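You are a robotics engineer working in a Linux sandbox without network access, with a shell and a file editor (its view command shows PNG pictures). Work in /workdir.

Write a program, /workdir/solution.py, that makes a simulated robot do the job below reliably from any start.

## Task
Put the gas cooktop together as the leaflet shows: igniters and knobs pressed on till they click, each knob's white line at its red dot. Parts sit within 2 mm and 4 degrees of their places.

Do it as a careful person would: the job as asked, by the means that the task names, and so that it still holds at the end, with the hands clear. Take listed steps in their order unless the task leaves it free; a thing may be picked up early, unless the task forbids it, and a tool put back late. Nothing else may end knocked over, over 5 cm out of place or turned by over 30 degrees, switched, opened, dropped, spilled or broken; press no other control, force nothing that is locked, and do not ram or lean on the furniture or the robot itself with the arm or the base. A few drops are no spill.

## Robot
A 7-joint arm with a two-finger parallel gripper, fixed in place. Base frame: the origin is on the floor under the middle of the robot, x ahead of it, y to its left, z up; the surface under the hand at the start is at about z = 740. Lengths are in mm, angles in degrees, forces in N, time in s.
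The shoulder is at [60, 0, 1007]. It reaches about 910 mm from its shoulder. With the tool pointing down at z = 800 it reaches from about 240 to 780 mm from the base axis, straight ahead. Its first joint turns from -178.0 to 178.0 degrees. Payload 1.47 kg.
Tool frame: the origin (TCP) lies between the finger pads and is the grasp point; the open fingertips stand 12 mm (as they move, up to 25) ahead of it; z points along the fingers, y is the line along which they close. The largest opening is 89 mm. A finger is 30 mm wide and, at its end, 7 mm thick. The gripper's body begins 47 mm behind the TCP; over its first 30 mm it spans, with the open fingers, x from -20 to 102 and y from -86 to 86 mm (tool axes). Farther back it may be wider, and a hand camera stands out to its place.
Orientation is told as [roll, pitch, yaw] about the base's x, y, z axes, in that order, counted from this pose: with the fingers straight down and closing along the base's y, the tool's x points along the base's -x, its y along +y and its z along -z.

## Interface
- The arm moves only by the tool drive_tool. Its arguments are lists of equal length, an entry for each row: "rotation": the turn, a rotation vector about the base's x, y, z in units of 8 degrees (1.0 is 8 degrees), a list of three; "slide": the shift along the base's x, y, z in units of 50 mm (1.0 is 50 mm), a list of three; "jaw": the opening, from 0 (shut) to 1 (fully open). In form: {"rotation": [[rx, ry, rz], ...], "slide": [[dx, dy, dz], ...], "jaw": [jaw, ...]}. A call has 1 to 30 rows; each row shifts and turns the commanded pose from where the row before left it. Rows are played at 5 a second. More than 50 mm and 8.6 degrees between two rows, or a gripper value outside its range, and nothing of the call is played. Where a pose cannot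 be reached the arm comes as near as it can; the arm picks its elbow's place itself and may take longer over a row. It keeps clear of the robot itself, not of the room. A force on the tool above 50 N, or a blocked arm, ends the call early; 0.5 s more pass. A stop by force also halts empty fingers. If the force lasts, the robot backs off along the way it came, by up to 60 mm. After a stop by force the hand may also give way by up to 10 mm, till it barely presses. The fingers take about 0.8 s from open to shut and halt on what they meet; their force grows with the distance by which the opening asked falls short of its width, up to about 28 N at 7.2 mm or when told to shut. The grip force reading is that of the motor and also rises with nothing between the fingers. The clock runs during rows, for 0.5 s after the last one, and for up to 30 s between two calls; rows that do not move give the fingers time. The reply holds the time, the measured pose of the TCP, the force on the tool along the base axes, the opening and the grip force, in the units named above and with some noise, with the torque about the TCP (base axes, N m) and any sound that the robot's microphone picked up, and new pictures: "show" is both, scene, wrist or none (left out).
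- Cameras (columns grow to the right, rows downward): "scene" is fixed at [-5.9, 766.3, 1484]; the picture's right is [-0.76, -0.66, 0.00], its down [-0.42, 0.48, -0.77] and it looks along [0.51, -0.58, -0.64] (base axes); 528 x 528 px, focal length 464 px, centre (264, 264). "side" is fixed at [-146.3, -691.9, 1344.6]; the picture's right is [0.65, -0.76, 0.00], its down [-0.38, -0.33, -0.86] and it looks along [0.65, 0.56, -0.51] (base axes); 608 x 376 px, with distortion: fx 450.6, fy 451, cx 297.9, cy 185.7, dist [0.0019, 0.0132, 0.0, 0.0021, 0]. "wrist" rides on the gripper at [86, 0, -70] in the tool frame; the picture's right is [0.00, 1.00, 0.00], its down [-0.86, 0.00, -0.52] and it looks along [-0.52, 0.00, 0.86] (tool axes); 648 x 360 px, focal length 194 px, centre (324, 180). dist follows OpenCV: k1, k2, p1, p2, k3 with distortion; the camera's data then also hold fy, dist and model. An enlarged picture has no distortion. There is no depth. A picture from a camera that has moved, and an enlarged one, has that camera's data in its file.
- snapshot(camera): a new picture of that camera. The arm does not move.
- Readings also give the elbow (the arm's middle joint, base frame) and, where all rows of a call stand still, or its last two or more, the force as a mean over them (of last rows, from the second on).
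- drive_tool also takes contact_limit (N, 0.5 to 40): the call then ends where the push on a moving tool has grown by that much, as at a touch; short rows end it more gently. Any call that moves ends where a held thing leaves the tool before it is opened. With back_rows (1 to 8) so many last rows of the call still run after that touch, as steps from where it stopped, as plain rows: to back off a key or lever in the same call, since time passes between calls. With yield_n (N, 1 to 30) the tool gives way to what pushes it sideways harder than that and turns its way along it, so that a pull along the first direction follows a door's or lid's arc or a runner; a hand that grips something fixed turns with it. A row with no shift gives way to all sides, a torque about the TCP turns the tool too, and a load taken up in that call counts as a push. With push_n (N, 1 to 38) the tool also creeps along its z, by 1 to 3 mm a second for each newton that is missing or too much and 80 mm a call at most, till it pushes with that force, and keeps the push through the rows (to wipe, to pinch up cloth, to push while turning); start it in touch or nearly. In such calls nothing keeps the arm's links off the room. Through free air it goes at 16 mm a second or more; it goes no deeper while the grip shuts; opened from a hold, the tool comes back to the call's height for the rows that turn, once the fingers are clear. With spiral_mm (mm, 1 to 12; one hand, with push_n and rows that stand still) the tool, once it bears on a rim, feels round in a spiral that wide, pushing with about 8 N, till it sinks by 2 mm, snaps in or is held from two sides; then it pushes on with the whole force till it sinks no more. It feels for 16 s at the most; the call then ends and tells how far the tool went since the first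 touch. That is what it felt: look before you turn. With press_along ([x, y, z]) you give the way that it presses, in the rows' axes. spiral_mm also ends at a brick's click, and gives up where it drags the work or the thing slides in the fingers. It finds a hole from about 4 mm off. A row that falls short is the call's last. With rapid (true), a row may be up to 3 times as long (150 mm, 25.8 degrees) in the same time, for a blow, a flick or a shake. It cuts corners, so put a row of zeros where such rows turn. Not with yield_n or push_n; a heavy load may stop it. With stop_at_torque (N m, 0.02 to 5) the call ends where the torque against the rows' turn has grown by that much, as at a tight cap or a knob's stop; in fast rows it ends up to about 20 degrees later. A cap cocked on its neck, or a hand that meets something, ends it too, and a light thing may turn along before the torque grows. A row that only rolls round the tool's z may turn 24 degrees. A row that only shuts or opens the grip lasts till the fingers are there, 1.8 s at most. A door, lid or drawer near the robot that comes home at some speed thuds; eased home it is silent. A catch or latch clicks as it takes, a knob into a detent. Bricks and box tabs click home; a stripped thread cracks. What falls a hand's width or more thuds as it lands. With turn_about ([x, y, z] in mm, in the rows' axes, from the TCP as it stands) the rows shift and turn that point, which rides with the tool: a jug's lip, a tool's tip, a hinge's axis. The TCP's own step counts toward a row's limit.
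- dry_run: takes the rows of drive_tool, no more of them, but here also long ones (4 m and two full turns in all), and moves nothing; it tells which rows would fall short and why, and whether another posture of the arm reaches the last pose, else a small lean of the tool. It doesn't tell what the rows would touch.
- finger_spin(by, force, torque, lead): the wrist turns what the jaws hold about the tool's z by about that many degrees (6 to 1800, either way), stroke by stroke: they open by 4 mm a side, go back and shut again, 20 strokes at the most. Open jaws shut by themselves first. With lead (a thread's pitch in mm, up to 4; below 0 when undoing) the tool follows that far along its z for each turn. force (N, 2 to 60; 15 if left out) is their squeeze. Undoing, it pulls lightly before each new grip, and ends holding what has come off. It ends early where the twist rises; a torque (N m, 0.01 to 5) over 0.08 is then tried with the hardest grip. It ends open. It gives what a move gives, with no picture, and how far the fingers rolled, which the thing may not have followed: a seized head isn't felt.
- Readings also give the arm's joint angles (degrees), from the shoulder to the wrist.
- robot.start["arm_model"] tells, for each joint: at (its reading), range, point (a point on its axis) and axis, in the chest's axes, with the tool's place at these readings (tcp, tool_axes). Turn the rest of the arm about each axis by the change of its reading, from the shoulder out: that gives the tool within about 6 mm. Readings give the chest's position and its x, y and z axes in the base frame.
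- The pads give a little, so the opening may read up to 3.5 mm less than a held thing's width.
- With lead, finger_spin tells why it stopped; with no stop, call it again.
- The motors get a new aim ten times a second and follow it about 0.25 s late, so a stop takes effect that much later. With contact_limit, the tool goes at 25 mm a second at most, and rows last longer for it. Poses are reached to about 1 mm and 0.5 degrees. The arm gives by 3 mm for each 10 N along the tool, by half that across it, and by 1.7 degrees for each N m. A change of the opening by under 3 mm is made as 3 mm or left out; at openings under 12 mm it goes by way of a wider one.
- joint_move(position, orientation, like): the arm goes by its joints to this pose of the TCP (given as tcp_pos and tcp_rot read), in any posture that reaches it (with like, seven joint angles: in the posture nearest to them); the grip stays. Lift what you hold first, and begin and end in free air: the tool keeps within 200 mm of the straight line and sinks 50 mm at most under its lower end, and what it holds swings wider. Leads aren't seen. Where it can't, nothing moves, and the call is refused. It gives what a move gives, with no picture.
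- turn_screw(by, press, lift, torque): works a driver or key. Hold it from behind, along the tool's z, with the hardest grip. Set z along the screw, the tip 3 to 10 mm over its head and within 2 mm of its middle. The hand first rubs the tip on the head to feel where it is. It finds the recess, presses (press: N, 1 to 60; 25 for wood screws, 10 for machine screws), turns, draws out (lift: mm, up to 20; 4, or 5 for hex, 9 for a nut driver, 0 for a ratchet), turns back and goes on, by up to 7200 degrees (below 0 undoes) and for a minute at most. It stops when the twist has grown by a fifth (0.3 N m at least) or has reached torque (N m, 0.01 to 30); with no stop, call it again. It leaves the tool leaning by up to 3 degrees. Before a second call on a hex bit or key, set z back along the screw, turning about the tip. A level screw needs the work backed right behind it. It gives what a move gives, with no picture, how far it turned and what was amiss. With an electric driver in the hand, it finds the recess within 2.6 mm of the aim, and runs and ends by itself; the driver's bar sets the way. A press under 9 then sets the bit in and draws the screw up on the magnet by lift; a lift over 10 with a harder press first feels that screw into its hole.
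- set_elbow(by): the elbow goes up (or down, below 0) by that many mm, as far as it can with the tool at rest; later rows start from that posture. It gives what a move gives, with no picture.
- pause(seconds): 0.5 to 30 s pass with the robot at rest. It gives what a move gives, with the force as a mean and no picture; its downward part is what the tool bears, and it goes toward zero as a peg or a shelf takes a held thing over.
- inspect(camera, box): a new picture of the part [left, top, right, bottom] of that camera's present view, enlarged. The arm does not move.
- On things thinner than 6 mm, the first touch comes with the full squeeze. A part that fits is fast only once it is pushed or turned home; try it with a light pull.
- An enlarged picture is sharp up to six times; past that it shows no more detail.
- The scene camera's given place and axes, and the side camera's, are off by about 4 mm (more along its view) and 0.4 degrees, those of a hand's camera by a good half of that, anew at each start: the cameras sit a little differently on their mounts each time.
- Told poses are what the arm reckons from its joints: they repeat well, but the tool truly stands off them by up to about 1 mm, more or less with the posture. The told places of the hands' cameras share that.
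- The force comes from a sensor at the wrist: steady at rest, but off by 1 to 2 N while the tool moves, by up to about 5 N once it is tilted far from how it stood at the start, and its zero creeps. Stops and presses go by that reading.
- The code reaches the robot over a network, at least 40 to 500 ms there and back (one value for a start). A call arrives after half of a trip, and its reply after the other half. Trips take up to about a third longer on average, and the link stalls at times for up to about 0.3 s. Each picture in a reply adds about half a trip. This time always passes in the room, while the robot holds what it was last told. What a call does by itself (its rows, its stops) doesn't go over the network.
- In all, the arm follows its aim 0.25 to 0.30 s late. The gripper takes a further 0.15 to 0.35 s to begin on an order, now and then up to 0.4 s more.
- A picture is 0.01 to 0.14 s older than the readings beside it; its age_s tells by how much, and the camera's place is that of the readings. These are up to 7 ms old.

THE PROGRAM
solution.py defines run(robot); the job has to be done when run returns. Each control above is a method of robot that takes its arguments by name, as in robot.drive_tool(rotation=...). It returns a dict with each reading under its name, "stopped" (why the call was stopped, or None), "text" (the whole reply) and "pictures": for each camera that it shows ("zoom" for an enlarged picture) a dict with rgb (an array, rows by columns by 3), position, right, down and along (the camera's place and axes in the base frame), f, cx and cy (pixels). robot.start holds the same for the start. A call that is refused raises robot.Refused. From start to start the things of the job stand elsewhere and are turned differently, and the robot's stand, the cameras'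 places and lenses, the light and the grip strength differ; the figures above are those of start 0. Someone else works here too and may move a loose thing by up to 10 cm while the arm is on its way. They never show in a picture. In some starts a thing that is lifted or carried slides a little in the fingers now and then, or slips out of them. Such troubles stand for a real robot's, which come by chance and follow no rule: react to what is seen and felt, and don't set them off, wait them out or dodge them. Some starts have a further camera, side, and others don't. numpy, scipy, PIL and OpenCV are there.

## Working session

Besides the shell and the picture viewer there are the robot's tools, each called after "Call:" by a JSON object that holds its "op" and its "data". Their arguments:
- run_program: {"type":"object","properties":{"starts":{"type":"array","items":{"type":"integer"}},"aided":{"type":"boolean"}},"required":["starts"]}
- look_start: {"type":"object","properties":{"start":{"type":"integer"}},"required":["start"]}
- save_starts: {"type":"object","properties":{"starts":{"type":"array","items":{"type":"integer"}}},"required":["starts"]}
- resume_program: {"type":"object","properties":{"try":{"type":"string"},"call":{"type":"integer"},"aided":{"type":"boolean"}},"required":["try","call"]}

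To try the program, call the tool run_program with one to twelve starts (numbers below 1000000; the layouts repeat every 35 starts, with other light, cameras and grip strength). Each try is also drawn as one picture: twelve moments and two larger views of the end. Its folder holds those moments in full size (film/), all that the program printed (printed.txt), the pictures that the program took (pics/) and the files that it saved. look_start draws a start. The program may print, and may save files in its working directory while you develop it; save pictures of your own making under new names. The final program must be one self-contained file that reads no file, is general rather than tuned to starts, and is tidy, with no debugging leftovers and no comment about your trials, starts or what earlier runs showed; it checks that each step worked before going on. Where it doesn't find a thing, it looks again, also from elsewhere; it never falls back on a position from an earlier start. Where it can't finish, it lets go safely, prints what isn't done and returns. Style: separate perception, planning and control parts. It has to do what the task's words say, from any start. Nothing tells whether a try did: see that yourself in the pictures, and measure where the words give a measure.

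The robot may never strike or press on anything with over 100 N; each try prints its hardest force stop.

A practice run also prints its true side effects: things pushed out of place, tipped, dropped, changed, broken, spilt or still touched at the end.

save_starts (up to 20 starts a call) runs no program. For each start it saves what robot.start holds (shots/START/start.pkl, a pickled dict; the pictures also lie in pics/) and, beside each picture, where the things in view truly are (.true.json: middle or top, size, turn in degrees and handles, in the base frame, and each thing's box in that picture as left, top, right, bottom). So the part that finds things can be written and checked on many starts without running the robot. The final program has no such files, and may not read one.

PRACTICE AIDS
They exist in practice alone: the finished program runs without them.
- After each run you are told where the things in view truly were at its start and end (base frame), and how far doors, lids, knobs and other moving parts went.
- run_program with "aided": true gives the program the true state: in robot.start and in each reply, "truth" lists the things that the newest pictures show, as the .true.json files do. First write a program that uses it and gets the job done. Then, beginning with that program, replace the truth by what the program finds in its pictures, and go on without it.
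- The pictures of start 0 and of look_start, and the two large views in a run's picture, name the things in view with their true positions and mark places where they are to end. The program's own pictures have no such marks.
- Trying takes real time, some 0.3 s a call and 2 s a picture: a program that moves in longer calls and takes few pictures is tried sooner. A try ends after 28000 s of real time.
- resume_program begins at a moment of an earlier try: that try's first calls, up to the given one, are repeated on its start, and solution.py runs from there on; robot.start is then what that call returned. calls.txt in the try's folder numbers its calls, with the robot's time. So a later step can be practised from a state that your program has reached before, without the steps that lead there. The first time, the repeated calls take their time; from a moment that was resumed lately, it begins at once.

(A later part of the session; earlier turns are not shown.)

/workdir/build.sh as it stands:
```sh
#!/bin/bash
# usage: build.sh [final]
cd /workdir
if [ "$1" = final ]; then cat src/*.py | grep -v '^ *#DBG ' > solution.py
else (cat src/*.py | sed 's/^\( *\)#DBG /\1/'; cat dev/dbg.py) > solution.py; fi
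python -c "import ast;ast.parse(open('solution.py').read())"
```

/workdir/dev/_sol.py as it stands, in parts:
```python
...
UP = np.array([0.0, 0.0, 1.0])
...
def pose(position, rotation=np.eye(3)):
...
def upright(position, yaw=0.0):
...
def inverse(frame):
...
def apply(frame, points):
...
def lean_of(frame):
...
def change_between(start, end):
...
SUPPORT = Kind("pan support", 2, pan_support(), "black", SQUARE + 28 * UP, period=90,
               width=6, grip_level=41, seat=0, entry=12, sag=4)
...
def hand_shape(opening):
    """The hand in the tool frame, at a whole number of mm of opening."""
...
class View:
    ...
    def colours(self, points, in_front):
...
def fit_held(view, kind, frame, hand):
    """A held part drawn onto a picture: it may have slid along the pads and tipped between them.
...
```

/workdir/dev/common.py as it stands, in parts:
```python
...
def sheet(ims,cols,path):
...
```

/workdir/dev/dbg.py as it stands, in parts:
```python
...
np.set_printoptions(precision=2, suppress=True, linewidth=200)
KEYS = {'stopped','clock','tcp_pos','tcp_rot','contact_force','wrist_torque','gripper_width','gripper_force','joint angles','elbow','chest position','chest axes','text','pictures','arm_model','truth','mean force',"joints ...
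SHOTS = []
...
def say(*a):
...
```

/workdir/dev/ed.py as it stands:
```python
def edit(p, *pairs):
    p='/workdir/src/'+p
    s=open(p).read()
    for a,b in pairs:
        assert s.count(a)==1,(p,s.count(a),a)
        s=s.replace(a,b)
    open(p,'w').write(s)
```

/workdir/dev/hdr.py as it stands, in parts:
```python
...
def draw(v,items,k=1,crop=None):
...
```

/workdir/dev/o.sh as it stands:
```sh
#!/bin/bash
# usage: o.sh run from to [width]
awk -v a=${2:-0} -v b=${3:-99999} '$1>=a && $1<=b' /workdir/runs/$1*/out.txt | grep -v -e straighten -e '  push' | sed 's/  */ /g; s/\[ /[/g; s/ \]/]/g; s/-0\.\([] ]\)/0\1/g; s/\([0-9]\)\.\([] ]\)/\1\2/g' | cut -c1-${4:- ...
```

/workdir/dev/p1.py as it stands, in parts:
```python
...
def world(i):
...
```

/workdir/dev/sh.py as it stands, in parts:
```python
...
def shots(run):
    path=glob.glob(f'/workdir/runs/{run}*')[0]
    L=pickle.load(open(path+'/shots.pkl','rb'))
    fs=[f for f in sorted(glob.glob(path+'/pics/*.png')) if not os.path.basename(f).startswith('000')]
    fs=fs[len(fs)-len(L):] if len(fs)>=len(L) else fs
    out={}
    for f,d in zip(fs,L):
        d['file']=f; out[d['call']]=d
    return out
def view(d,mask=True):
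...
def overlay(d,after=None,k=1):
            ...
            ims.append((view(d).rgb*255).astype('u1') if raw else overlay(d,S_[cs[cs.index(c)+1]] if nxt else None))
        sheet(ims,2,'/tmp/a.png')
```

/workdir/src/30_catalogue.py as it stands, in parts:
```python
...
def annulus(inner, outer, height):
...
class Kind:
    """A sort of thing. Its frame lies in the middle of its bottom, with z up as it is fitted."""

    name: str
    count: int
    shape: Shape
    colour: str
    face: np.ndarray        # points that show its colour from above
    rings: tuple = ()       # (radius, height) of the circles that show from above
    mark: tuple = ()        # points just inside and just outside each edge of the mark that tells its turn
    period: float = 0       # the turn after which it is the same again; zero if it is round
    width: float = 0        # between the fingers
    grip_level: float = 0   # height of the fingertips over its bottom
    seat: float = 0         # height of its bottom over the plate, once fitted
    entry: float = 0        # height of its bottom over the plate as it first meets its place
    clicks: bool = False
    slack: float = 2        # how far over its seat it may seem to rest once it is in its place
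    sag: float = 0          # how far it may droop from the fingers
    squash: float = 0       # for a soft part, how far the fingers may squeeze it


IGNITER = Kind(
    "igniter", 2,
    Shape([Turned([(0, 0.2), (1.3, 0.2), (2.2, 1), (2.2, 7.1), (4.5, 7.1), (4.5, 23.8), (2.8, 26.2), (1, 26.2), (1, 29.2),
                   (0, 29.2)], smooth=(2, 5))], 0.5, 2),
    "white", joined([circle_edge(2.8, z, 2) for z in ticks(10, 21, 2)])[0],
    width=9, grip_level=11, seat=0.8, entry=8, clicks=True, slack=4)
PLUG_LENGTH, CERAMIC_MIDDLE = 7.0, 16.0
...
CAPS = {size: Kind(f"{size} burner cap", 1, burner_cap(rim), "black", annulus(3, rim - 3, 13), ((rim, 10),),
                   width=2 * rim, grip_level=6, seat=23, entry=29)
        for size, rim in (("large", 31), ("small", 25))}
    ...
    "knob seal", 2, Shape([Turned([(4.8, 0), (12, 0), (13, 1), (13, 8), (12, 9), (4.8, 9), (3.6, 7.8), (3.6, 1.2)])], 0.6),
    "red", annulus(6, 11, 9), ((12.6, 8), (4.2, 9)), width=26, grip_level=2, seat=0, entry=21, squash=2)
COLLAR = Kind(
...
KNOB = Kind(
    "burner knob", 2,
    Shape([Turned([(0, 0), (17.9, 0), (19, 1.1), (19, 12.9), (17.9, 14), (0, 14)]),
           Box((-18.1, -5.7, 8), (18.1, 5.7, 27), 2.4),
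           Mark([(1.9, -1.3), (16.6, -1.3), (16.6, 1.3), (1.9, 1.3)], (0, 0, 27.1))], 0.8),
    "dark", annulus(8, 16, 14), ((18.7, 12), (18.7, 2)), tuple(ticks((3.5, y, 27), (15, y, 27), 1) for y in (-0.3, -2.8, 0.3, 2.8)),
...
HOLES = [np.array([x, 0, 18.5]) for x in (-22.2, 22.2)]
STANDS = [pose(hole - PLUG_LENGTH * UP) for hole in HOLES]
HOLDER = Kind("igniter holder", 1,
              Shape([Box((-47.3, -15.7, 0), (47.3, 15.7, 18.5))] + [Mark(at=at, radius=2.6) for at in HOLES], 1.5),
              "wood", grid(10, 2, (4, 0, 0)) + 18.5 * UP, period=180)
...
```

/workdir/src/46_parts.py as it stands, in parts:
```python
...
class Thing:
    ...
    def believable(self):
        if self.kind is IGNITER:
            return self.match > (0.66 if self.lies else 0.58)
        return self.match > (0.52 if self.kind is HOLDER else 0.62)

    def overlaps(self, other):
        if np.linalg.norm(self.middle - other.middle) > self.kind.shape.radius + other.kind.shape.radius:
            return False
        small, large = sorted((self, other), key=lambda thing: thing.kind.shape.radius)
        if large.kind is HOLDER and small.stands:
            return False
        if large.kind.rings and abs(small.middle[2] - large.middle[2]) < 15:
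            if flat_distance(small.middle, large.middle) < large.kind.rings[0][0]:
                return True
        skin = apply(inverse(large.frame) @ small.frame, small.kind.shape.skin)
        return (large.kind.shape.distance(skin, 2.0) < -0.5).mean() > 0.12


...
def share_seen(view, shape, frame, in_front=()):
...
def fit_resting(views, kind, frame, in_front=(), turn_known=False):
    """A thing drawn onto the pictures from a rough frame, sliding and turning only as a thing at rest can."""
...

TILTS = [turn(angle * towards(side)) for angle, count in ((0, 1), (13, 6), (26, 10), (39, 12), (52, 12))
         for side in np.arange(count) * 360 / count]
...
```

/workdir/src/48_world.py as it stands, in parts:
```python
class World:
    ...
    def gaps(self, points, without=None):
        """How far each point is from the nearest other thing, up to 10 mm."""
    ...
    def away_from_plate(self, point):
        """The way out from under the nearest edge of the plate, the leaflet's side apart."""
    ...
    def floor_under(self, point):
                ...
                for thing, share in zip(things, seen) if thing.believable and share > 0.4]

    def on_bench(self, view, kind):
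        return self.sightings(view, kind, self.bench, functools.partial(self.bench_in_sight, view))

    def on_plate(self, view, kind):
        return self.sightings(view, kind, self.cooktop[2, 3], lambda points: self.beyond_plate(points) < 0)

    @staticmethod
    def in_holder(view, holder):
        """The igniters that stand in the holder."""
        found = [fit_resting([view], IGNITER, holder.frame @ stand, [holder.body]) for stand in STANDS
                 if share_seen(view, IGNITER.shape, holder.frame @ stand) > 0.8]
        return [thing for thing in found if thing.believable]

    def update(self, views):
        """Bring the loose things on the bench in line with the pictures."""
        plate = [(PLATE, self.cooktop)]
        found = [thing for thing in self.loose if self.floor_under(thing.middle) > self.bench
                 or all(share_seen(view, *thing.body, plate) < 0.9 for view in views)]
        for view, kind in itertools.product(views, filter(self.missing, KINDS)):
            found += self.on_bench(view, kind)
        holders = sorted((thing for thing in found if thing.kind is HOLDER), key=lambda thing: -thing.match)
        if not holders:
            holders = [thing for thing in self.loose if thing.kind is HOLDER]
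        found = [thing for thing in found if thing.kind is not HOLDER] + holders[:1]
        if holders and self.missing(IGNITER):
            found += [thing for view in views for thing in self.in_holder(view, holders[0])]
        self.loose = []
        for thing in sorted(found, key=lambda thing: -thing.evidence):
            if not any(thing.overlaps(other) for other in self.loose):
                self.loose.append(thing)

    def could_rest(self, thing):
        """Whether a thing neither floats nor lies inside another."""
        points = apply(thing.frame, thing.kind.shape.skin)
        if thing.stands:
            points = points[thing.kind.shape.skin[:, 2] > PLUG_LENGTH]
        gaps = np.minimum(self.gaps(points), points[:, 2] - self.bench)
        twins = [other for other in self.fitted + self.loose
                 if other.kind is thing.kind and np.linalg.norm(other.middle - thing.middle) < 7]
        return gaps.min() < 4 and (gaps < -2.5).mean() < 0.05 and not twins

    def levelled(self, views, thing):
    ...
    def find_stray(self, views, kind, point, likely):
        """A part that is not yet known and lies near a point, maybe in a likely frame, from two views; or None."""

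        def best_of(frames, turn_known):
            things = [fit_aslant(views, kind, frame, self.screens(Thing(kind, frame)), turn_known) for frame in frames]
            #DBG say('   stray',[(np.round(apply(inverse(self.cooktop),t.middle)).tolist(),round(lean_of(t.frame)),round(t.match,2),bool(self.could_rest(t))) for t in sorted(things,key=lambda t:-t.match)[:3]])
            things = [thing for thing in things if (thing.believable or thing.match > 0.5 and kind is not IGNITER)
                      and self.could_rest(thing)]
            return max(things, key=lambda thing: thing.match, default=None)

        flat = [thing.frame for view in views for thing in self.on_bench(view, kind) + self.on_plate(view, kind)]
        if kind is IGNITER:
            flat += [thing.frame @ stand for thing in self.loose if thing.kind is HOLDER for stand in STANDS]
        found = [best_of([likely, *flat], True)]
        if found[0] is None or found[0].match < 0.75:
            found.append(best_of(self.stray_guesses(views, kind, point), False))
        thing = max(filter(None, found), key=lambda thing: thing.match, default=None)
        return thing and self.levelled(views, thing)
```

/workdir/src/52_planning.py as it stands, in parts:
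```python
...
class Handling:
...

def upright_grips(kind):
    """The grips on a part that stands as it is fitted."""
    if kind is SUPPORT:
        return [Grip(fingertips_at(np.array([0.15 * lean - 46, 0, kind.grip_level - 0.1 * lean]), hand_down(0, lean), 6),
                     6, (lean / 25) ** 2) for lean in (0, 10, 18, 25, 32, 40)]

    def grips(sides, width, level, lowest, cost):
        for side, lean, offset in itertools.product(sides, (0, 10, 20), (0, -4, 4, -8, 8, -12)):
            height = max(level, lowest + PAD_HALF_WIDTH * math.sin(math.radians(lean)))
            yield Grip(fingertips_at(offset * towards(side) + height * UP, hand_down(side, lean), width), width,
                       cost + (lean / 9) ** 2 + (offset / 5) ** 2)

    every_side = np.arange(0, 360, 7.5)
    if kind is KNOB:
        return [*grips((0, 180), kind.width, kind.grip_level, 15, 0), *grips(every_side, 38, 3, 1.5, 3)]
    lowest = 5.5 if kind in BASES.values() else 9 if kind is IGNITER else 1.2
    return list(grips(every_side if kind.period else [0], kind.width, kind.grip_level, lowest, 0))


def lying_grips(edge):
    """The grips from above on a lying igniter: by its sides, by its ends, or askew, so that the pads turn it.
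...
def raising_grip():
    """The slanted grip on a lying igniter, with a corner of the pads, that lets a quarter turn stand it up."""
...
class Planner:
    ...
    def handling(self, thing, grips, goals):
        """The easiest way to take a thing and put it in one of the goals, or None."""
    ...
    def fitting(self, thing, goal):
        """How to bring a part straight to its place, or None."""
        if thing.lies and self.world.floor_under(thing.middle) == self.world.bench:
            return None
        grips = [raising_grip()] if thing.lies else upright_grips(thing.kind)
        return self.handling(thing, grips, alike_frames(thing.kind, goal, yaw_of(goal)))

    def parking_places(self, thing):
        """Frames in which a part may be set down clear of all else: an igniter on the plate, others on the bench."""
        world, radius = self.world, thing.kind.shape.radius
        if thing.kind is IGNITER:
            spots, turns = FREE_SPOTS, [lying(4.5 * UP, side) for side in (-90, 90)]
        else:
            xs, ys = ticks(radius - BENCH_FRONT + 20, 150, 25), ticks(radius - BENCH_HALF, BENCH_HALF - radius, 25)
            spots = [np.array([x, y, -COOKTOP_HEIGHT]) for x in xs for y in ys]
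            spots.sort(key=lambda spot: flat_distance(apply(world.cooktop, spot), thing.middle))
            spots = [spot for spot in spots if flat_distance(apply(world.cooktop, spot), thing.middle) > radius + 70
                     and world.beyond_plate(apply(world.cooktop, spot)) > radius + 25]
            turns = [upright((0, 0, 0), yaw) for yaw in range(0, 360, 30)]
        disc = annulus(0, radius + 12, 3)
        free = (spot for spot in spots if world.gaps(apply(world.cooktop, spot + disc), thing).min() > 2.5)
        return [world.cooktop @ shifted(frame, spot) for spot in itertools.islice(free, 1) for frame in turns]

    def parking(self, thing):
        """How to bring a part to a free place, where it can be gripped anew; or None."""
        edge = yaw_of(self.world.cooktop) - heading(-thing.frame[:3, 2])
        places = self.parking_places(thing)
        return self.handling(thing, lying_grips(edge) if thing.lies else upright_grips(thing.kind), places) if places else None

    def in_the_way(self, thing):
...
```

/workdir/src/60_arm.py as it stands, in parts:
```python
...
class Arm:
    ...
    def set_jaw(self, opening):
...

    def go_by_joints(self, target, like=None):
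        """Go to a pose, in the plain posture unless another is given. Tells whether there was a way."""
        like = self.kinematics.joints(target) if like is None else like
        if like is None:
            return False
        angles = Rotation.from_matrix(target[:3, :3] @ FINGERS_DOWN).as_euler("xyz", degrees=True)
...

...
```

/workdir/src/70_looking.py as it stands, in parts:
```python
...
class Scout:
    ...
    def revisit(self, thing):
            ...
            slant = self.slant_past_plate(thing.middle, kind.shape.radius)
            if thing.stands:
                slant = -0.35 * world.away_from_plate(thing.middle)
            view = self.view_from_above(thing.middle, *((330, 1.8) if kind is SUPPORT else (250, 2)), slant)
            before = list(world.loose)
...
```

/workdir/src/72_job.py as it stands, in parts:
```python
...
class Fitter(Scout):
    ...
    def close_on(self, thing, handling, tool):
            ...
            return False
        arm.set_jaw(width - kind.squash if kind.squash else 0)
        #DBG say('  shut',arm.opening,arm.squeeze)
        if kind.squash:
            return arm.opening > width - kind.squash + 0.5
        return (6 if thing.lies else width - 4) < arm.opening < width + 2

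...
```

```bash
cd /workdir/dev; python - <<'E'
from ed import edit
edit('48_world.py',
('''    @staticmethod
    def in_holder(view, holder):
        """The igniters that stand in the holder."""
        found = [fit_resting([view], IGNITER, holder.frame @ stand, [holder.body]) for stand in STANDS
                 if share_seen(view, IGNITER.shape, holder.frame @ stand) > 0.8]
        return [thing for thing in found if thing.believable]

''',''),
('''        found = [thing for thing in self.loose if self.floor_under(thing.middle) > self.bench
                 or all(share_seen(view, *thing.body, plate) < 0.9 for view in views)]
        for view, kind''','''        found = []
        for thing in self.loose:
            showing = [view for view in views if share_seen(view, *thing.body, plate) > 0.9]
            if self.floor_under(thing.middle) > self.bench or not showing:
                found.append(thing)
            elif not thing.stands:
                again = fit_resting(showing[:1], thing.kind, thing.frame, plate, turn_known=True)
                found += [again] if again.believable else []
        for view, kind'''),
("self.in_holder(view, holders[0])","igniters_in_holder(view, holders[0])"),
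('''            flat += [thing.frame @ stand for thing in self.loose if thing.kind is HOLDER for stand in STANDS]
''','''            holders = [thing for thing in self.loose if thing.kind is HOLDER]
            flat += [thing.frame for holder in holders for thing in igniters_in_holder(views[0], holder)]
'''))
edit('46_parts.py',
('''TILTS = [''','''def igniters_in_holder(view, holder):
    """The igniters that stand in the holder: an empty hole shows as a dark spot."""
    wood, found = view.colours(apply(holder.frame, HOLDER.face), ()), []
    for hole in HOLES:
        igniter = Thing(IGNITER, holder.frame @ pose(hole - PLUG_LENGTH * UP), 0.7)
        spot = view.colours(apply(holder.frame, hole + annulus(0.5, 2, 0)), ())
        if len(wood) and len(spot) and np.percentile(spot.max(1), 20) > 0.43 * np.median(wood.max(1)):
            found.append(igniter)
    return found


TILTS = ['''),
('''        return self.match > (0.52 if self.kind is HOLDER else 0.62)''','''        return self.match > (0.54 if self.kind in (HOLDER, *CAPS.values()) else 0.62)'''))
edit('30_catalogue.py',('''STANDS = [pose(hole - PLUG_LENGTH * UP) for hole in HOLES]
''',''))
edit('70_looking.py',
('''            if thing.stands:
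                slant = -0.35 * world.away_from_plate(thing.middle)
''',''))
edit('52_planning.py',
('''def upright_grips(kind):
    """The grips on a part that stands as it is fitted."""
''','''def upright_grips(kind, exact):
    """The grips on a part that stands as it is fitted. A knob taken by its skirt may turn, so that is not exact."""
'''),
('''        return [*grips((0, 180), kind.width, kind.grip_level, 15, 0), *grips(every_side, 38, 3, 1.5, 3)]
''','''        return [*grips((0, 180), kind.width, kind.grip_level, 15, 0), *grips([] if exact else every_side, 38, 3, 1.5, 3)]
'''),
("[raising_grip()] if thing.lies else upright_grips(thing.kind)","[raising_grip()] if thing.lies else upright_grips(thing.kind, exact=True)"),
('''            turns = [upright((0, 0, 0), yaw) for yaw in range(0, 360, 30)]
''','''            turns = [upright((0, 0, 0), yaw) for yaw in ((-90, 90) if thing.kind is KNOB else range(0, 360, 30))]
'''),
('''        places = self.parking_places(thing)
        return self.handling(thing, lying_grips(edge) if thing.lies else upright_grips(thing.kind), places) if places else None
''','''        grips = lying_grips(edge) if thing.lies else upright_grips(thing.kind, exact=False)
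        places = self.parking_places(thing)
        return self.handling(thing, grips, places) if places else None
'''))
edit('60_arm.py',
('''    def go_by_joints(self''','''    def pinch(self, width):
        """Close just firmly on a soft thing, which may prove thinner than it looks. Tells whether it is held."""
        for opening in (width - 2, width - 3.4):
            self.set_jaw(opening)
            if self.opening > opening + 0.9:
                return True
            self.set_jaw(width + 3)
        return False

    def go_by_joints(self'''))
edit('72_job.py',
('''        arm.set_jaw(width - kind.squash if kind.squash else 0)
        #DBG say('  shut',arm.opening,arm.squeeze)
        if kind.squash:
            return arm.opening > width - kind.squash + 0.5
''','''        if kind.soft:
            return arm.pinch(width)
        arm.set_jaw(0)
        #DBG say('  shut',arm.opening,arm.squeeze)
'''))
edit('60_arm.py',('''            if self.opening > opening + 0.9:''','''            #DBG say('  shut',self.opening,self.squeeze)
            if self.opening > opening + 0.9:'''))
edit('30_catalogue.py',('''    squash: float = 0       # for a soft part, how far the fingers may squeeze it
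''','''    soft: bool = False
'''),("squash=2","soft=True"))
E
grep -n "upright_grips\|squash" ../src/*.py; sed -n '/def revisit/,/return self.follow_lead/p' ../src/70_looking.py
```

```text
../src/52_planning.py:34:def upright_grips(kind, exact):
../src/52_planning.py:170:        grips = [raising_grip()] if thing.lies else upright_grips(thing.kind, exact=True)
../src/52_planning.py:192:        grips = lying_grips(edge) if thing.lies else upright_grips(thing.kind, exact=False)
    def revisit(self, thing):
        """A fresh, near sighting of a loose part, which may no longer be where it was seen."""
        world, kind = self.world, thing.kind
        if world.floor_under(thing.middle) == world.bench and (thing.lies or lean_of(thing.frame) < 1):
            slant = self.slant_past_plate(thing.middle, kind.shape.radius)
            view = self.view_from_above(thing.middle, *((330, 1.8) if kind is SUPPORT else (250, 2)), slant)
            before = list(world.loose)
            world.update([view])
            seen = [other for other in world.loose if other.kind is kind and other not in before
                    and flat_distance(other.middle, thing.middle) < 20 and self.clearly_seen(view, other)]
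            if seen:
                return max(seen, key=lambda other: other.match)
            world.loose = [other for other in world.loose if other.kind is not kind or other in before
                           or any(flat_distance(other.middle, old.middle) < 20 for old in before if old is not thing)]
        self.lose(thing)
        return self.follow_lead(kind, self.leads[kind].pop())
```

```bash
cd /workdir/dev; python - <<'E'
from ed import edit
edit('46_parts.py',
('''        if np.linalg.norm(self.middle - other.middle) > self.kind.shape.radius + other.kind.shape.radius:
            return False
''','''        if np.linalg.norm(self.middle - other.middle) > self.kind.shape.radius + other.kind.shape.radius:
            return False
        if self.is_same(other):
            return True
'''),
('''    def overlaps(self, other):''','''    def is_same(self, other):
        return self.kind is other.kind and np.linalg.norm(self.middle - other.middle) < 7

    def overlaps(self, other):'''))
edit('48_world.py',
('''        twins = [other for other in self.fitted + self.loose
                 if other.kind is thing.kind and np.linalg.norm(other.middle - thing.middle) < 7]
        return gaps.min() < 4 and (gaps < -2.5).mean() < 0.05 and not twins
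''','''        return gaps.min() < 4 and (gaps < -2.5).mean() < 0.05 and not any(map(thing.is_same, self.fitted + self.loose))
'''),
('"""Whether a thing neither floats nor lies inside another."""','"""Whether a thing neither floats, nor lies inside another, nor is known already."""'))
E
cat > /workdir/dev/chk.py <<'E'
import sys,re,math
# usage: paste the "truly, at the end" line on stdin
E
cd ..; ./build.sh; ls runs/019_start19; cat runs/019_start19/printed.txt | cut -c1-300
```

```text
calls.txt
film
film.png
out.txt
pics
printed.txt
shots.pkl
solution.py
small burner base: it slipped out of the fingers
pan support: it slipped out of the fingers
The cooktop is put together.
```

Call:
{"op": "run_program", "data": {"starts": [1,2,3,6,9,11,12,14]}}

```text
start 1: the program ran to its end; ended at 303 s after 157 calls; force stops 0; side effects: none; picture: runs/020_start1/film.png
truly, at the start (base frame, mm): large burner base middle [586.0, -36.0, 749.0], turned 130.0 degrees; large burner crown middle [780.0, -28.0, 749.0], turned -81.0 degrees; large burner cap middle [687.0, 33.0, 747.0], turned 116.0 degrees; pan support middle [839.0, -224.0, 766.0], turned 86.0 degrees; knob seal middle [208.0, -314.0, 744.0], turned 114.0 degrees; knob collar middle [32.0, -670.0, 745.0], turned -132.0 degrees; small burner base middle [130.0, -606.0, 749.0], turned -155.0 degrees; small burner crown middle [-65.0, -541.0, 749.0], turned 163.0 degrees; small burner cap middle [64.0, -503.0, 747.0], turned 72.0 degrees; pan support middle [293.0, -787.0, 766.0], turned 78.0 degrees; knob seal middle [104.0, -447.0, 744.0], turned 69.0 degrees; knob collar middle [154.0, -362.0, 745.0], turned 69.0 degrees; igniter middle [359.0, -202.0, 744.0], turned -146.0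 degrees; burner knob middle [470.0, -77.0, 753.0], turned -48.0 degrees; igniter middle [237.0, -280.0, 744.0], turned -90.0 degrees; burner knob middle [410.0, -105.0, 753.0], turned 158.0 degrees
truly, at the end (base frame, mm): large burner base middle [586.0, -36.0, 749.0], turned 130.0 degrees; large burner crown middle [780.0, -28.0, 749.0], turned -81.0 degrees; large burner cap middle [687.0, 33.0, 747.0], turned 116.0 degrees; pan support middle [839.0, -224.0, 766.0], turned 86.0 degrees; knob seal middle [208.0, -314.0, 744.0], turned 114.0 degrees; knob collar middle [32.0, -670.0, 745.0], turned -132.0 degrees; small burner base middle [130.0, -606.0, 749.0], turned -155.0 degrees; small burner crown middle [-65.0, -541.0, 749.0], turned 163.0 degrees; small burner cap middle [64.0, -503.0, 747.0], turned 72.0 degrees; pan support middle [293.0, -787.0, 766.0], turned 78.0 degrees; knob seal middle [104.0, -447.0, 744.0], turned 69.0 degrees; knob collar middle [154.0, -362.0, 745.0], turned 69.0 degrees; igniter middle [359.0, -202.0, 744.0], turned -146.0 degrees; burner knob middle [470.0, -77.0, 753.0], turned -48.0 degrees; igniter middle [237.0, -280.0, 744.0], turned -90.0 degrees; burner knob middle [410.0, -105.0, 753.0], turned 158.0 degrees
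igniter: it has been moved
igniter: it has been moved
igniter: it has been moved
igniter: it has been moved
igniter: it has been moved
igniter: it has been moved
igniter: it has been moved
igniter: it has been moved
igniter: it has been moved
Stopped: the igniter could not be fitted
Not fitted: igniter, igniter, large burner base, small burner base, large burner crown, small burner crown, large burner cap, small burner cap, knob seal, knob seal, knob collar, knob collar, burner knob, burner knob, pan support, pan support

start 2: the program ran to its end; ended at 1018 s after 577 calls; force stops 0; side effects: none; picture: runs/020_start2/film.png
truly, at the start (base frame, mm): large burner base middle [529.0, 404.0, 749.0], turned -90.0 degrees; large burner crown middle [487.0, 577.0, 749.0], turned 134.0 degrees; large burner cap middle [408.0, 430.0, 747.0], turned 31.0 degrees; pan support middle [738.0, 421.0, 766.0], turned -14.0 degrees; knob seal middle [426.0, 47.0, 744.0], turned 10.0 degrees; knob collar middle [413.0, -124.0, 745.0], turned -63.0 degrees; small burner base middle [535.0, -290.0, 749.0], turned -62.0 degrees; small burner crown middle [437.0, -412.0, 749.0], turned 91.0 degrees; small burner cap middle [410.0, -335.0, 747.0], turned -4.0 degrees; pan support middle [739.0, -353.0, 766.0], turned 38.0 degrees; knob seal middle [380.0, -5.0, 744.0], turned -76.0 degrees; knob collar middle [428.0, -256.0, 745.0], turned -102.0 degrees; igniter middle [404.0, 184.0, 744.0], turned -95.0 degrees; burner knob middle [431.0, 320.0, 753.0], turned -45.0 degrees; igniter middle [453.0, 51.0, 744.0], turned 180.0 degrees; burner knob middle [423.0, 246.0, 753.0], turned -42.0 degrees
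truly, at the end (base frame, mm): large burner base middle [620.0, 192.0, 788.0], turned -89.0 degrees; large burner crown middle [620.0, 192.0, 799.0], turned 105.0 degrees; large burner cap middle [621.0, 192.0, 809.0], turned 1.0 degrees; pan support middle [621.0, 192.0, 805.0], turned 0.0 degrees; knob seal middle [560.0, -153.0, 783.0], turned 70.0 degrees; knob collar middle [680.0, -153.0, 784.0], turned -53.0 degrees; small burner base middle [620.0, 2.0, 788.0], turned -90.0 degrees; small burner crown middle [620.0, 2.0, 799.0], turned 141.0 degrees; small burner cap middle [620.0, 2.0, 809.0], turned 35.0 degrees; pan support middle [620.0, 1.0, 805.0], turned 90.0 degrees; knob seal middle [680.0, -153.0, 783.0], turned -88.0 degrees; knob collar middle [561.0, -153.0, 784.0], turned -92.0 degrees; igniter middle [654.0, 2.0, 795.0], turned 40.0 degrees; burner knob middle [560.0, -153.0, 802.0], turned -90.0 degrees; igniter middle [660.0, 192.0, 795.0], turned -103.0 degrees; burner knob middle [680.0, -153.0, 802.0], turned -90.0 degrees
igniter: it has been moved
igniter: it has been moved
igniter: it has been moved
igniter: it has been moved
igniter: it has been moved
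igniter: it has been moved
igniter: it does not lie as it was laid
The cooktop is put together.

start 3: the program ran to its end; ended at 905 s after 511 calls; force stops 0; side effects: none; picture: runs/020_start3/film.png
truly, at the start (base frame, mm): large burner base middle [548.0, 380.0, 749.0], turned -95.0 degrees; large burner crown middle [426.0, 477.0, 749.0], turned -81.0 degrees; large burner cap middle [436.0, 373.0, 747.0], turned 153.0 degrees; pan support middle [763.0, 413.0, 766.0], turned 59.0 degrees; knob seal middle [415.0, -3.0, 744.0], turned -42.0 degrees; knob collar middle [428.0, -147.0, 745.0], turned -105.0 degrees; small burner base middle [555.0, -398.0, 749.0], turned 107.0 degrees; small burner crown middle [563.0, -512.0, 749.0], turned 135.0 degrees; small burner cap middle [422.0, -360.0, 747.0], turned -99.0 degrees; pan support middle [786.0, -398.0, 766.0], turned 9.0 degrees; knob seal middle [400.0, -68.0, 744.0], turned 106.0 degrees; knob collar middle [384.0, -275.0, 745.0], turned -157.0 degrees; igniter middle [372.0, 127.0, 744.0], turned 31.0 degrees; burner knob middle [404.0, 257.0, 753.0], turned 27.0 degrees; igniter middle [388.0, 83.0, 744.0], turned -43.0 degrees; burner knob middle [419.0, 179.0, 753.0], turned 174.0 degrees
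truly, at the end (base frame, mm): large burner base middle [620.0, 141.0, 788.0], turned -92.0 degrees; large burner crown middle [621.0, 142.0, 799.0], turned -121.0 degrees; large burner cap middle [621.0, 142.0, 809.0], turned 123.0 degrees; pan support middle [620.0, 142.0, 805.0], turned 90.0 degrees; knob seal middle [560.0, -203.0, 783.0], turned -144.0 degrees; knob collar middle [681.0, -203.0, 784.0], turned -106.0 degrees; small burner base middle [621.0, -48.0, 788.0], turned -89.0 degrees; small burner crown middle [620.0, -48.0, 799.0], turned -175.0 degrees; small burner cap middle [621.0, -48.0, 809.0], turned -59.0 degrees; pan support middle [620.0, -48.0, 805.0], turned -90.0 degrees; knob seal middle [681.0, -203.0, 783.0], turned 97.0 degrees; knob collar middle [561.0, -203.0, 784.0], turned -138.0 degrees; igniter middle [660.0, 142.0, 795.0], turned 47.0 degrees; burner knob middle [680.0, -203.0, 802.0], turned -90.0 degrees; igniter middle [654.0, -48.0, 795.0], turned -69.0 degrees; burner knob middle [560.0, -203.0, 802.0], turned -90.0 degrees
The cooktop is put together.

start 6: the program ran to its end; ended at 982 s after 566 calls; force stops 0; side effects: none; picture: runs/020_start6/film.png
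truly, at the start (base frame, mm): large burner base middle [482.0, 397.0, 749.0], turned -90.0 degrees; large burner crown middle [468.0, 513.0, 749.0], turned 55.0 degrees; large burner cap middle [373.0, 421.0, 747.0], turned -77.0 degrees; pan support middle [741.0, 439.0, 766.0], turned 162.0 degrees; knob seal middle [350.0, 10.0, 744.0], turned -11.0 degrees; knob collar middle [380.0, -278.0, 745.0], turned -166.0 degrees; small burner base middle [526.0, -394.0, 749.0], turned -54.0 degrees; small burner crown middle [372.0, -441.0, 749.0], turned 79.0 degrees; small burner cap middle [305.0, -80.0, 747.0], turned 114.0 degrees; pan support middle [799.0, -358.0, 766.0], turned -109.0 degrees; knob seal middle [370.0, -55.0, 744.0], turned -82.0 degrees; knob collar middle [381.0, -188.0, 745.0], turned -97.0 degrees; igniter middle [337.0, 60.0, 744.0], turned -177.0 degrees; burner knob middle [387.0, 260.0, 753.0], turned 82.0 degrees; igniter middle [337.0, 115.0, 744.0], turned 2.0 degrees; burner knob middle [351.0, 181.0, 753.0], turned -7.0 degrees
truly, at the end (base frame, mm): large burner base middle [571.0, 192.0, 788.0], turned -91.0 degrees; large burner crown middle [571.0, 192.0, 799.0], turned 25.0 degrees; large burner cap middle [570.0, 192.0, 809.0], turned -111.0 degrees; pan support middle [571.0, 2.0, 805.0], turned -180.0 degrees; knob seal middle [630.0, -154.0, 783.0], turned -30.0 degrees; knob collar middle [630.0, -154.0, 784.0], turned -146.0 degrees; small burner base middle [570.0, 2.0, 788.0], turned -90.0 degrees; small burner crown middle [570.0, 2.0, 799.0], turned 129.0 degrees; small burner cap middle [570.0, 2.0, 809.0], turned 134.0 degrees; pan support middle [571.0, 192.0, 805.0], turned 0.0 degrees; knob seal middle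 [510.0, -153.0, 783.0], turned -92.0 degrees; knob collar middle [511.0, -154.0, 784.0], turned -84.0 degrees; igniter middle [604.0, 2.0, 795.0], turned 27.0 degrees; burner knob middle [510.0, -153.0, 802.0], turned -90.0 degrees; igniter middle [610.0, 192.0, 795.0], turned 103.0 degrees; burner knob middle [630.0, -153.0, 802.0], turned -90.0 degrees
large burner cap: it slipped out of the fingers
pan support: the fingers did not get hold of it
pan support: it slipped out of the fingers
The cooktop is put together.

start 9: the program ran to its end; ended at 1078 s after 552 calls; force stops 1, the hardest at 50 N; side effects: none; picture: runs/020_start9/film.png
truly, at the start (base frame, mm): large burner base middle [462.0, 343.0, 749.0], turned 68.0 degrees; large burner crown middle [471.0, 481.0, 749.0], turned 86.0 degrees; large burner cap middle [374.0, 465.0, 747.0], turned 170.0 degrees; pan support middle [752.0, 377.0, 766.0], turned 178.0 degrees; knob seal middle [386.0, -2.0, 744.0], turned 95.0 degrees; knob collar middle [344.0, -131.0, 745.0], turned 9.0 degrees; small burner base middle [488.0, -341.0, 749.0], turned -98.0 degrees; small burner crown middle [512.0, -471.0, 749.0], turned -1.0 degrees; small burner cap middle [366.0, -356.0, 747.0], turned 179.0 degrees; pan support middle [693.0, -392.0, 766.0], turned -37.0 degrees; knob seal middle [344.0, -51.0, 744.0], turned 74.0 degrees; knob collar middle [409.0, -440.0, 745.0], turned 8.0 degrees; igniter middle [338.0, 83.0, 744.0], turned 0.0 degrees; burner knob middle [371.0, 204.0, 753.0], turned 45.0 degrees; igniter middle [337.0, 2.0, 744.0], turned 170.0 degrees; burner knob middle [346.0, 132.0, 753.0], turned -94.0 degrees
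truly, at the end (base frame, mm): large burner base middle [570.0, 139.0, 788.0], turned -90.0 degrees; large burner crown middle [570.0, 140.0, 799.0], turned 56.0 degrees; large burner cap middle [570.0, 140.0, 809.0], turned 130.0 degrees; pan support middle [571.0, -50.0, 805.0], turned 180.0 degrees; knob seal middle [510.0, -205.0, 783.0], turned 22.0 degrees; knob collar middle [631.0, -206.0, 784.0], turned 9.0 degrees; small burner base middle [570.0, -50.0, 788.0], turned -90.0 degrees; small burner crown middle [571.0, -50.0, 799.0], turned 39.0 degrees; small burner cap middle [571.0, -49.0, 809.0], turned -141.0 degrees; pan support middle [571.0, 140.0, 805.0], turned 0.0 degrees; knob seal middle [630.0, -205.0, 783.0], turned 70.0 degrees; knob collar middle [511.0, -204.0, 784.0], turned -77.0 degrees; igniter middle [604.0, -50.0, 795.0], turned -93.0 degrees; burner knob middle [630.0, -205.0, 802.0], turned -86.0 degrees; igniter middle [610.0, 140.0, 795.0], turned 94.0 degrees; burner knob middle [510.0, -205.0, 802.0], turned -91.0 degrees
knob seal: it slipped out of the fingers
pan support: the arm did not get where it was sent
pan support: the arm did not get where it was sent
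The cooktop is put together.

start 11: the program ran to its end; ended at 328 s after 188 calls; force stops 0; side effects: none; picture: runs/020_start11/film.png
truly, at the start (base frame, mm): large burner base middle [419.0, 399.0, 749.0], turned -93.0 degrees; large burner crown middle [456.0, 512.0, 749.0], turned -136.0 degrees; large burner cap middle [352.0, 512.0, 747.0], turned -136.0 degrees; pan support middle [668.0, 417.0, 766.0], turned 166.0 degrees; knob seal middle [357.0, -4.0, 744.0], turned 34.0 degrees; knob collar middle [373.0, -117.0, 745.0], turned -177.0 degrees; small burner base middle [512.0, -331.0, 749.0], turned -87.0 degrees; small burner crown middle [540.0, -466.0, 749.0], turned -8.0 degrees; small burner cap middle [347.0, -353.0, 747.0], turned -159.0 degrees; pan support middle [830.0, -324.0, 766.0], turned -172.0 degrees; knob seal middle [325.0, 89.0, 744.0], turned 101.0 degrees; knob collar middle [367.0, -238.0, 745.0], turned 52.0 degrees; igniter middle [400.0, 128.0, 744.0], turned 110.0 degrees; burner knob middle [362.0, 294.0, 753.0], turned -53.0 degrees; igniter middle [377.0, 46.0, 744.0], turned 62.0 degrees; burner knob middle [351.0, 225.0, 753.0], turned -143.0 degrees
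truly, at the end (base frame, mm): large burner base middle [419.0, 399.0, 749.0], turned -93.0 degrees; large burner crown middle [456.0, 512.0, 749.0], turned -136.0 degrees; large burner cap middle [352.0, 512.0, 747.0], turned -136.0 degrees; pan support middle [668.0, 417.0, 766.0], turned 166.0 degrees; knob seal middle [357.0, -4.0, 744.0], turned 34.0 degrees; knob collar middle [373.0, -117.0, 745.0], turned -177.0 degrees; small burner base middle [512.0, -331.0, 749.0], turned -87.0 degrees; small burner crown middle [540.0, -466.0, 749.0], turned -8.0 degrees; small burner cap middle [347.0, -353.0, 747.0], turned -159.0 degrees; pan support middle [830.0, -324.0, 766.0], turned -172.0 degrees; knob seal middle [325.0, 89.0, 744.0], turned 101.0 degrees; knob collar middle [367.0, -238.0, 745.0], turned 52.0 degrees; igniter middle [400.0, 128.0, 744.0], turned 110.0 degrees; burner knob middle [362.0, 294.0, 753.0], turned -53.0 degrees; igniter middle [610.0, 192.0, 795.0], turned 104.0 degrees; burner knob middle [351.0, 225.0, 753.0], turned -143.0 degrees
igniter: it has been moved
igniter: it has been moved
igniter: it has been moved
igniter: it has been moved
igniter: it has been moved
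igniter: it has been moved
igniter: it has been moved
igniter: it has been moved
igniter: it has been moved
Stopped: the igniter could not be fitted
Not fitted: igniter, large burner base, small burner base, large burner crown, small burner crown, large burner cap, small burner cap, knob seal, knob seal, knob collar, knob collar, burner knob, burner knob, pan support, pan support

start 12: the program ran to its end; ended at 949 s after 518 calls; force stops 0; side effects: none; picture: runs/020_start12/film.png
truly, at the start (base frame, mm): large burner base middle [165.0, 557.0, 749.0], turned -40.0 degrees; large burner crown middle [-51.0, 537.0, 749.0], turned 10.0 degrees; large burner cap middle [63.0, 638.0, 747.0], turned -108.0 degrees; pan support middle [279.0, 732.0, 766.0], turned -65.0 degrees; knob seal middle [266.0, 217.0, 744.0], turned -2.0 degrees; knob collar middle [395.0, 114.0, 745.0], turned -108.0 degrees; small burner base middle [618.0, 88.0, 749.0], turned -48.0 degrees; small burner crown middle [704.0, -87.0, 749.0], turned -18.0 degrees; small burner cap middle [592.0, -82.0, 747.0], turned 177.0 degrees; pan support middle [817.0, 134.0, 766.0], turned 162.0 degrees; knob seal middle [183.0, 374.0, 744.0], turned 131.0 degrees; knob collar middle [501.0, 23.0, 745.0], turned 65.0 degrees; igniter middle [303.0, 273.0, 744.0], turned 122.0 degrees; burner knob middle [73.0, 471.0, 753.0], turned -124.0 degrees; igniter middle [329.0, 228.0, 744.0], turned -79.0 degrees; burner knob middle [131.0, 346.0, 753.0], turned -171.0 degrees
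truly, at the end (base frame, mm): large burner base middle [338.0, 469.0, 788.0], turned -45.0 degrees; large burner crown middle [338.0, 468.0, 799.0], turned -39.0 degrees; large burner cap middle [338.0, 468.0, 809.0], turned -138.0 degrees; pan support middle [473.0, 335.0, 805.0], turned -135.0 degrees; knob seal middle [624.0, 267.0, 783.0], turned -52.0 degrees; knob collar middle [539.0, 182.0, 784.0], turned -97.0 degrees; small burner base middle [473.0, 334.0, 788.0], turned -45.0 degrees; small burner crown middle [473.0, 334.0, 799.0], turned 22.0 degrees; small burner cap middle [473.0, 334.0, 809.0], turned -144.0 degrees; pan support middle [338.0, 469.0, 805.0], turned -135.0 degrees; knob seal middle [540.0, 182.0, 783.0], turned 80.0 degrees; knob collar middle [624.0, 266.0, 784.0], turned 85.0 degrees; igniter middle [366.0, 496.0, 795.0], turned 147.0 degrees; burner knob middle [540.0, 182.0, 802.0], turned -45.0 degrees; igniter middle [496.0, 358.0, 795.0], turned -50.0 degrees; burner knob middle [624.0, 267.0, 802.0], turned -45.0 degrees
large burner base: the fingers did not get hold of it
The cooktop is put together.

start 14: the program ran to its end; ended at 1049 s after 547 calls; force stops 0; side effects: none; picture: runs/020_start14/film.png
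truly, at the start (base frame, mm): large burner base middle [501.0, 420.0, 749.0], turned -114.0 degrees; large burner crown middle [483.0, 546.0, 749.0], turned 89.0 degrees; large burner cap middle [357.0, 431.0, 747.0], turned 74.0 degrees; pan support middle [672.0, 427.0, 766.0], turned -94.0 degrees; knob seal middle [352.0, -216.0, 744.0], turned 10.0 degrees; knob collar middle [360.0, -88.0, 745.0], turned -30.0 degrees; small burner base middle [505.0, -311.0, 749.0], turned -61.0 degrees; small burner crown middle [381.0, -448.0, 749.0], turned 117.0 degrees; small burner cap middle [369.0, -306.0, 747.0], turned 52.0 degrees; pan support middle [696.0, -346.0, 766.0], turned -52.0 degrees; knob seal middle [356.0, 15.0, 744.0], turned 73.0 degrees; knob collar middle [490.0, -452.0, 745.0], turned -59.0 degrees; igniter middle [348.0, 136.0, 744.0], turned 177.0 degrees; burner knob middle [389.0, 347.0, 753.0], turned -64.0 degrees; igniter middle [371.0, 185.0, 744.0], turned -164.0 degrees; burner knob middle [367.0, 281.0, 753.0], turned 71.0 degrees
truly, at the end (base frame, mm): large burner base middle [571.0, 192.0, 788.0], turned -90.0 degrees; large burner crown middle [570.0, 192.0, 799.0], turned 62.0 degrees; large burner cap middle [570.0, 192.0, 809.0], turned 34.0 degrees; pan support middle [571.0, 2.0, 805.0], turned -90.0 degrees; knob seal middle [630.0, -154.0, 783.0], turned 37.0 degrees; knob collar middle [511.0, -153.0, 784.0], turned -29.0 degrees; small burner base middle [570.0, 2.0, 788.0], turned -90.0 degrees; small burner crown middle [571.0, 2.0, 799.0], turned 167.0 degrees; small burner cap middle [570.0, 2.0, 809.0], turned 92.0 degrees; pan support middle [571.0, 192.0, 805.0], turned 0.0 degrees; knob seal middle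 [510.0, -153.0, 783.0], turned 55.0 degrees; knob collar middle [630.0, -153.0, 784.0], turned -19.0 degrees; igniter middle [604.0, 2.0, 795.0], turned 48.0 degrees; burner knob middle [630.0, -153.0, 802.0], turned -90.0 degrees; igniter middle [610.0, 192.0, 795.0], turned 103.0 degrees; burner knob middle [510.0, -153.0, 802.0], turned -90.0 degrees
large burner crown: the fingers did not get hold of it
The cooktop is put together.
```

```bash
cd /workdir; for r in 020_start1/ 020_start11 020_start2/; do echo == $r; dev/o.sh $r 50 130 130 | grep -e again -e take -e parked | head -7; done;  dev/o.sh 020_start9 380 999 150 | grep -v -e cooktop -e stray; cd dev; export OMP_NUM_THREADS=1; python sh.py 020_start1/ | tr '|' '\n' | grep approach | head -2;  python sh.py 020_start11 | tr '|' '\n' | grep approach | head -4
```

```text
== 020_start1/
== 020_start11
 57 take igniter [-193 3 -35] m 0.83 cost 3.3 open 21 w 9 at [21 0 25] lean 0 roll 56 79
 63 again 0.82 [0.1 -0.3 -0.7]
 75 parked 0.83 [-2.7 0.9 0.9]
 75 take igniter [-37 57 4] m 0.83 cost 2.4 open 21 w 9 at [21 0 34] lean 60 roll 81 49
 78 again 0.85 [-0.2 0.2 -0.6]
102 take igniter [-169 87 -35] m 0.83 cost 8.5 open 40 w 28 at [21 -5 16] lean 0 roll -20 -31
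105 again 0.0 [-0.8 0.1 0.2]
== 020_start2/
384 again 0.82 [0.5 0.5 0]
387 down False [0.5 0.2 1.2]
388 shut 50.4 27.6
393 held 0.73 [0.4 -0.1 0.4 0 0 0] 0.73 [0.9 -0.1 -0.1 0 -0.2 0]
396 put True [0.4 0.3 0.3]
400 check 0.9 [-0.4 -0.1 0]
406 take burner knob [-200 211 -26] m 0.93 cost 0.6 open 23 w 11 at [0 0 41] lean 0 roll 101 19
411 again 0.88 [-0.2 -0.2 0.2]
414 down False [0.4 0.7 0.9]
415 shut 12.0 27.7
423 held 0.86 [-0.2 -0.1 -0.2 0 0 0] 0.85 [0.2 -0.1 -0.9 0 0.2 0]
425 put True [0 0.3 1.2]
431 extra {'heard': 'snap'}
431 pressed -0.2 [-6 2 28] snap
436 check 0.89 [-0.1 -0.1 0.3]
442 take burner knob [-223 140 -25] m 0.91 cost 0.5 open 23 w 11 at [0 0 41] lean 0 roll -30 24
446 again 0.91 [-0.2 0.5 1.1]
449 down False [-0.6 0.9 1]
450 shut 12.0 27.5
456 held 0.89 [0 -0.1 0 0 0 0] 0.88 [0.3 -0.1 -0.7 0 0.4 0]
459 put True [-0.1 -0.3 0.4]
464 extra {'heard': 'snap'}
464 pressed -0.7 [-6 3 27] snap
469 check 0.89 [-0.1 -0.1 0]
472 take pan support [122 -384 -14] m 0.86 cost 0.2 open 18 w 6 at [-49 0 65] lean 10 roll -6 -17
475 again 0.8 [0.2 -0.5 -0.1]
478 down False [0.3 0.6 -1.4]
479 shut 6.0 27.9
484 held 0.65 [-0.8 0.8 -0.1 0 0 -0.3] 0.85 [0.2 -0.1 -2.3 0 0 0]
487 put True [0.4 -0.6 -2.4]
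491 check 0.78 [0.5 -0.6 0]
494 take pan support [182 385 -13] m 0.86 cost 1.2 open 18 w 6 at [-51 0 63] lean 18 roll -33 -90
497 again 0.8 [0.2 0.4 0.1]
500 down False [1.3 -1 -0.1]
501 shut 6.0 27.7
508 held 0.42 [-0.8 0.3 -0.1 0 0 -0.3] 0.84 [9.2 0 -9.3 0 -10.9 -0.2]
511 put True [0.7 6.5 14.2]
512 SHORT [-1.3 -9.3 -0.7 0 -0.1 -0.1] [14.1 20.3 -1.9 112.1 -32.8 58.9 121.9] [1.6 1.4 -2.7]
512 SETBACK pan support the arm did not get where it was sent
514 extra {'stops so far': '1, the hardest at 50 N'}
514 STOP stopped in row 11: the force on the tool passed its limit at 50 N (the readings are from after the stop); the commanded pose is now the measu
514 SHORT [-15.1 -42 -34 -2 2.2 4.1] [-3.5 1 -12.8 135.5 -37.6 21.3 66] [0.3 1.4 -4.7]
514 SETBACK pan support the arm did not get where it was sent
515 extra {'stops so far': '1, the hardest at 50 N'}
516 extra {'stops so far': '1, the hardest at 50 N'}
517 extra {'stops so far': '1, the hardest at 50 N'}
518 extra {'stops so far': '1, the hardest at 50 N'}
519 extra {'stops so far': '1, the hardest at 50 N'}
520 extra {'stops so far': '1, the hardest at 50 N'}
521 parked 0.37 [-4.3 0.6 5.4]
522 extra {'stops so far': '1, the hardest at 50 N'}
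523 extra {'stops so far': '1, the hardest at 50 N'}
525 extra {'stops so far': '1, the hardest at 50 N'}
526 extra {'stops so far': '1, the hardest at 50 N'}
527 lead pan support [13 -403 -40] 320 (array([-7.9, -402.9, -13.6]), 0, 0.86)
527 take pan support [-8 -403 -14] m 0.86 cost 0.1 open 18 w 6 at [-46 0 66] lean 0 roll 42 6
528 extra {'stops so far': '1, the hardest at 50 N'}
529 extra {'stops so far': '1, the hardest at 50 N'}
530 again 0.8 [0.9 -0.1 -0.1]
531 extra {'stops so far': '1, the hardest at 50 N'}
532 extra {'stops so far': '1, the hardest at 50 N'}
533 extra {'stops so far': '1, the hardest at 50 N'}
533 down False [0 -0.2 1.2]
534 extra {'stops so far': '1, the hardest at 50 N'}
534 shut 6.0 27.6
535 extra {'stops so far': '1, the hardest at 50 N'}
536 extra {'stops so far': '1, the hardest at 50 N'}
537 extra {'stops so far': '1, the hardest at 50 N'}
539 held 0.69 [-1.5 0 -0.5 0 0 0] 0.82 [0.8 0.1 -2.1 0 0.3 -0.1]
540 extra {'stops so far': '1, the hardest at 50 N'}
541 extra {'stops so far': '1, the hardest at 50 N'}
541 put True [-0.3 -0.3 -2.7]
542 extra {'stops so far': '1, the hardest at 50 N'}
543 extra {'stops so far': '1, the hardest at 50 N'}
544 extra {'stops so far': '1, the hardest at 50 N'}
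545 check 0.76 [1.5 -0.4 -0.1]
546 extra {'stops so far': '1, the hardest at 50 N'}
547 extra {'stops so far': '1, the hardest at 50 N'}
548 check 0.81 [0.2 -0.3 0]
548 check 0.7 [1.4 -0.9 -0.3]
549 extra {'stops so far': '1, the hardest at 50 N'}
550 extra {'stops so far': '1, the hardest at 50 N'}
551 check 0.84 [1.3 0.8 0]
551 check 0.76 [1.3 -0.3 0]
552 extra {'stops so far': '1, the hardest at 50 N'}
552 END cpu 70
 63 zoom_on<approach 
 78 zoom_on<approach 
 105 zoom_on<approach 
 116 zoom_on<approach awk: fatal: cannot open file `/workdir/runs/020_start1/*/out.txt' for reading: No such file or directory
awk: fatal: cannot open file `/workdir/runs/020_start2/*/out.txt' for reading: No such file or directory
Traceback (most recent call last):
  File "/workdir/dev/sh.py", line 26, in <module>
    S_=shots(sys.argv[1])
  File "/workdir/dev/sh.py", line 6, in shots
    L=pickle.load(open(path+'/shots.pkl','rb'))
                  ~~~~^^^^^^^^^^^^^^^^^^^^^^^^
FileNotFoundError: [Errno 2] No such file or directory: '/workdir/runs/020_start1/film/shots.pkl'
```

```bash
cd /workdir; sed -i 's#/workdir/runs/\$1\*/out.txt#/workdir/runs/$1/out.txt#' dev/o.sh; sed -i "s#glob.glob(f'/workdir/runs/{run}\*')\[0\]#f'/workdir/runs/{run}'#" dev/sh.py; sed -i "s/'mean force',/'mean force','stops so far',/" dev/dbg.py; grep -E '^ *(50[5-9]|51[0-9]) ' runs/020_start9/calls.txt | tr '\n' '|'; grep -E '^ *(51[0-9]) ' runs/020_start9/out.txt | grep -v 'stops so' | cut -c1-330; cd dev; export OMP_NUM_THREADS=1; cat > t6.py <<'E'
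from sh import *
S_=shots('020_start9'); d=S_[508]; v=view(d,False); W=world(d)
held=d['tool']@d['load'][1]
seen=fit_held(v,SUPPORT,held,hand_shape(6)); print(seen.match,change_between(held,seen.frame),apply(inverse(W.cooktop),seen.frame[:3,3]),lean_of(seen.frame))
S2=shots('020_start11'); d2=S2[105]; v2=view(d2); ig=[t for t in world(d2).loose if t.kind is IGNITER]
sheet([draw(v,[seen.body]),overlay(S_[521]),(v2.rgb*255).astype('u1'),draw(v2,[t.body for t in ig])],2,'/tmp/a.png')
E
python t6.py
```

```text
505 985.7 s drive_tool|506 987.0 s pause|507 987.2 s snapshot|508 987.8 s inspect|509 990.5 s drive_tool|510 991.6 s drive_tool|511 993.6 s drive_tool|512 995.6 s drive_tool|513 997.6 s drive_tool|514 1000.7 s drive_tool|515 1004.6 s drive_tool|516 1006.2 s drive_tool|517 1012.0 s drive_tool|518 1014.0 s drive_tool|519 1016.2 s drive_tool|511   put True [ 0.7  6.5 14.2]
512     SHORT [-1.3 -9.3 -0.7  0.  -0.1 -0.1] [ 14.1  20.3  -1.9 112.1 -32.8  58.9 121.9] [ 1.6  1.4 -2.7]
512 SETBACK pan support the arm did not get where it was sent
514     STOP stopped in row 11: the force on the tool passed its limit at 50 N (the readings are from after the stop); the commanded pose is now the measured one
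514     SHORT [-15.1 -42.  -34.   -2.    2.2   4.1] [ -3.5   1.  -12.8 135.5 -37.6  21.3  66. ] [ 0.3  1.4 -4.7]
514 SETBACK pan support the arm did not get where it was sent
0.8438485978560217 [-0.07  9.24 -9.26 10.9   0.01 -0.22] [  0.95 -26.32  12.77] 10.798349477171731
```

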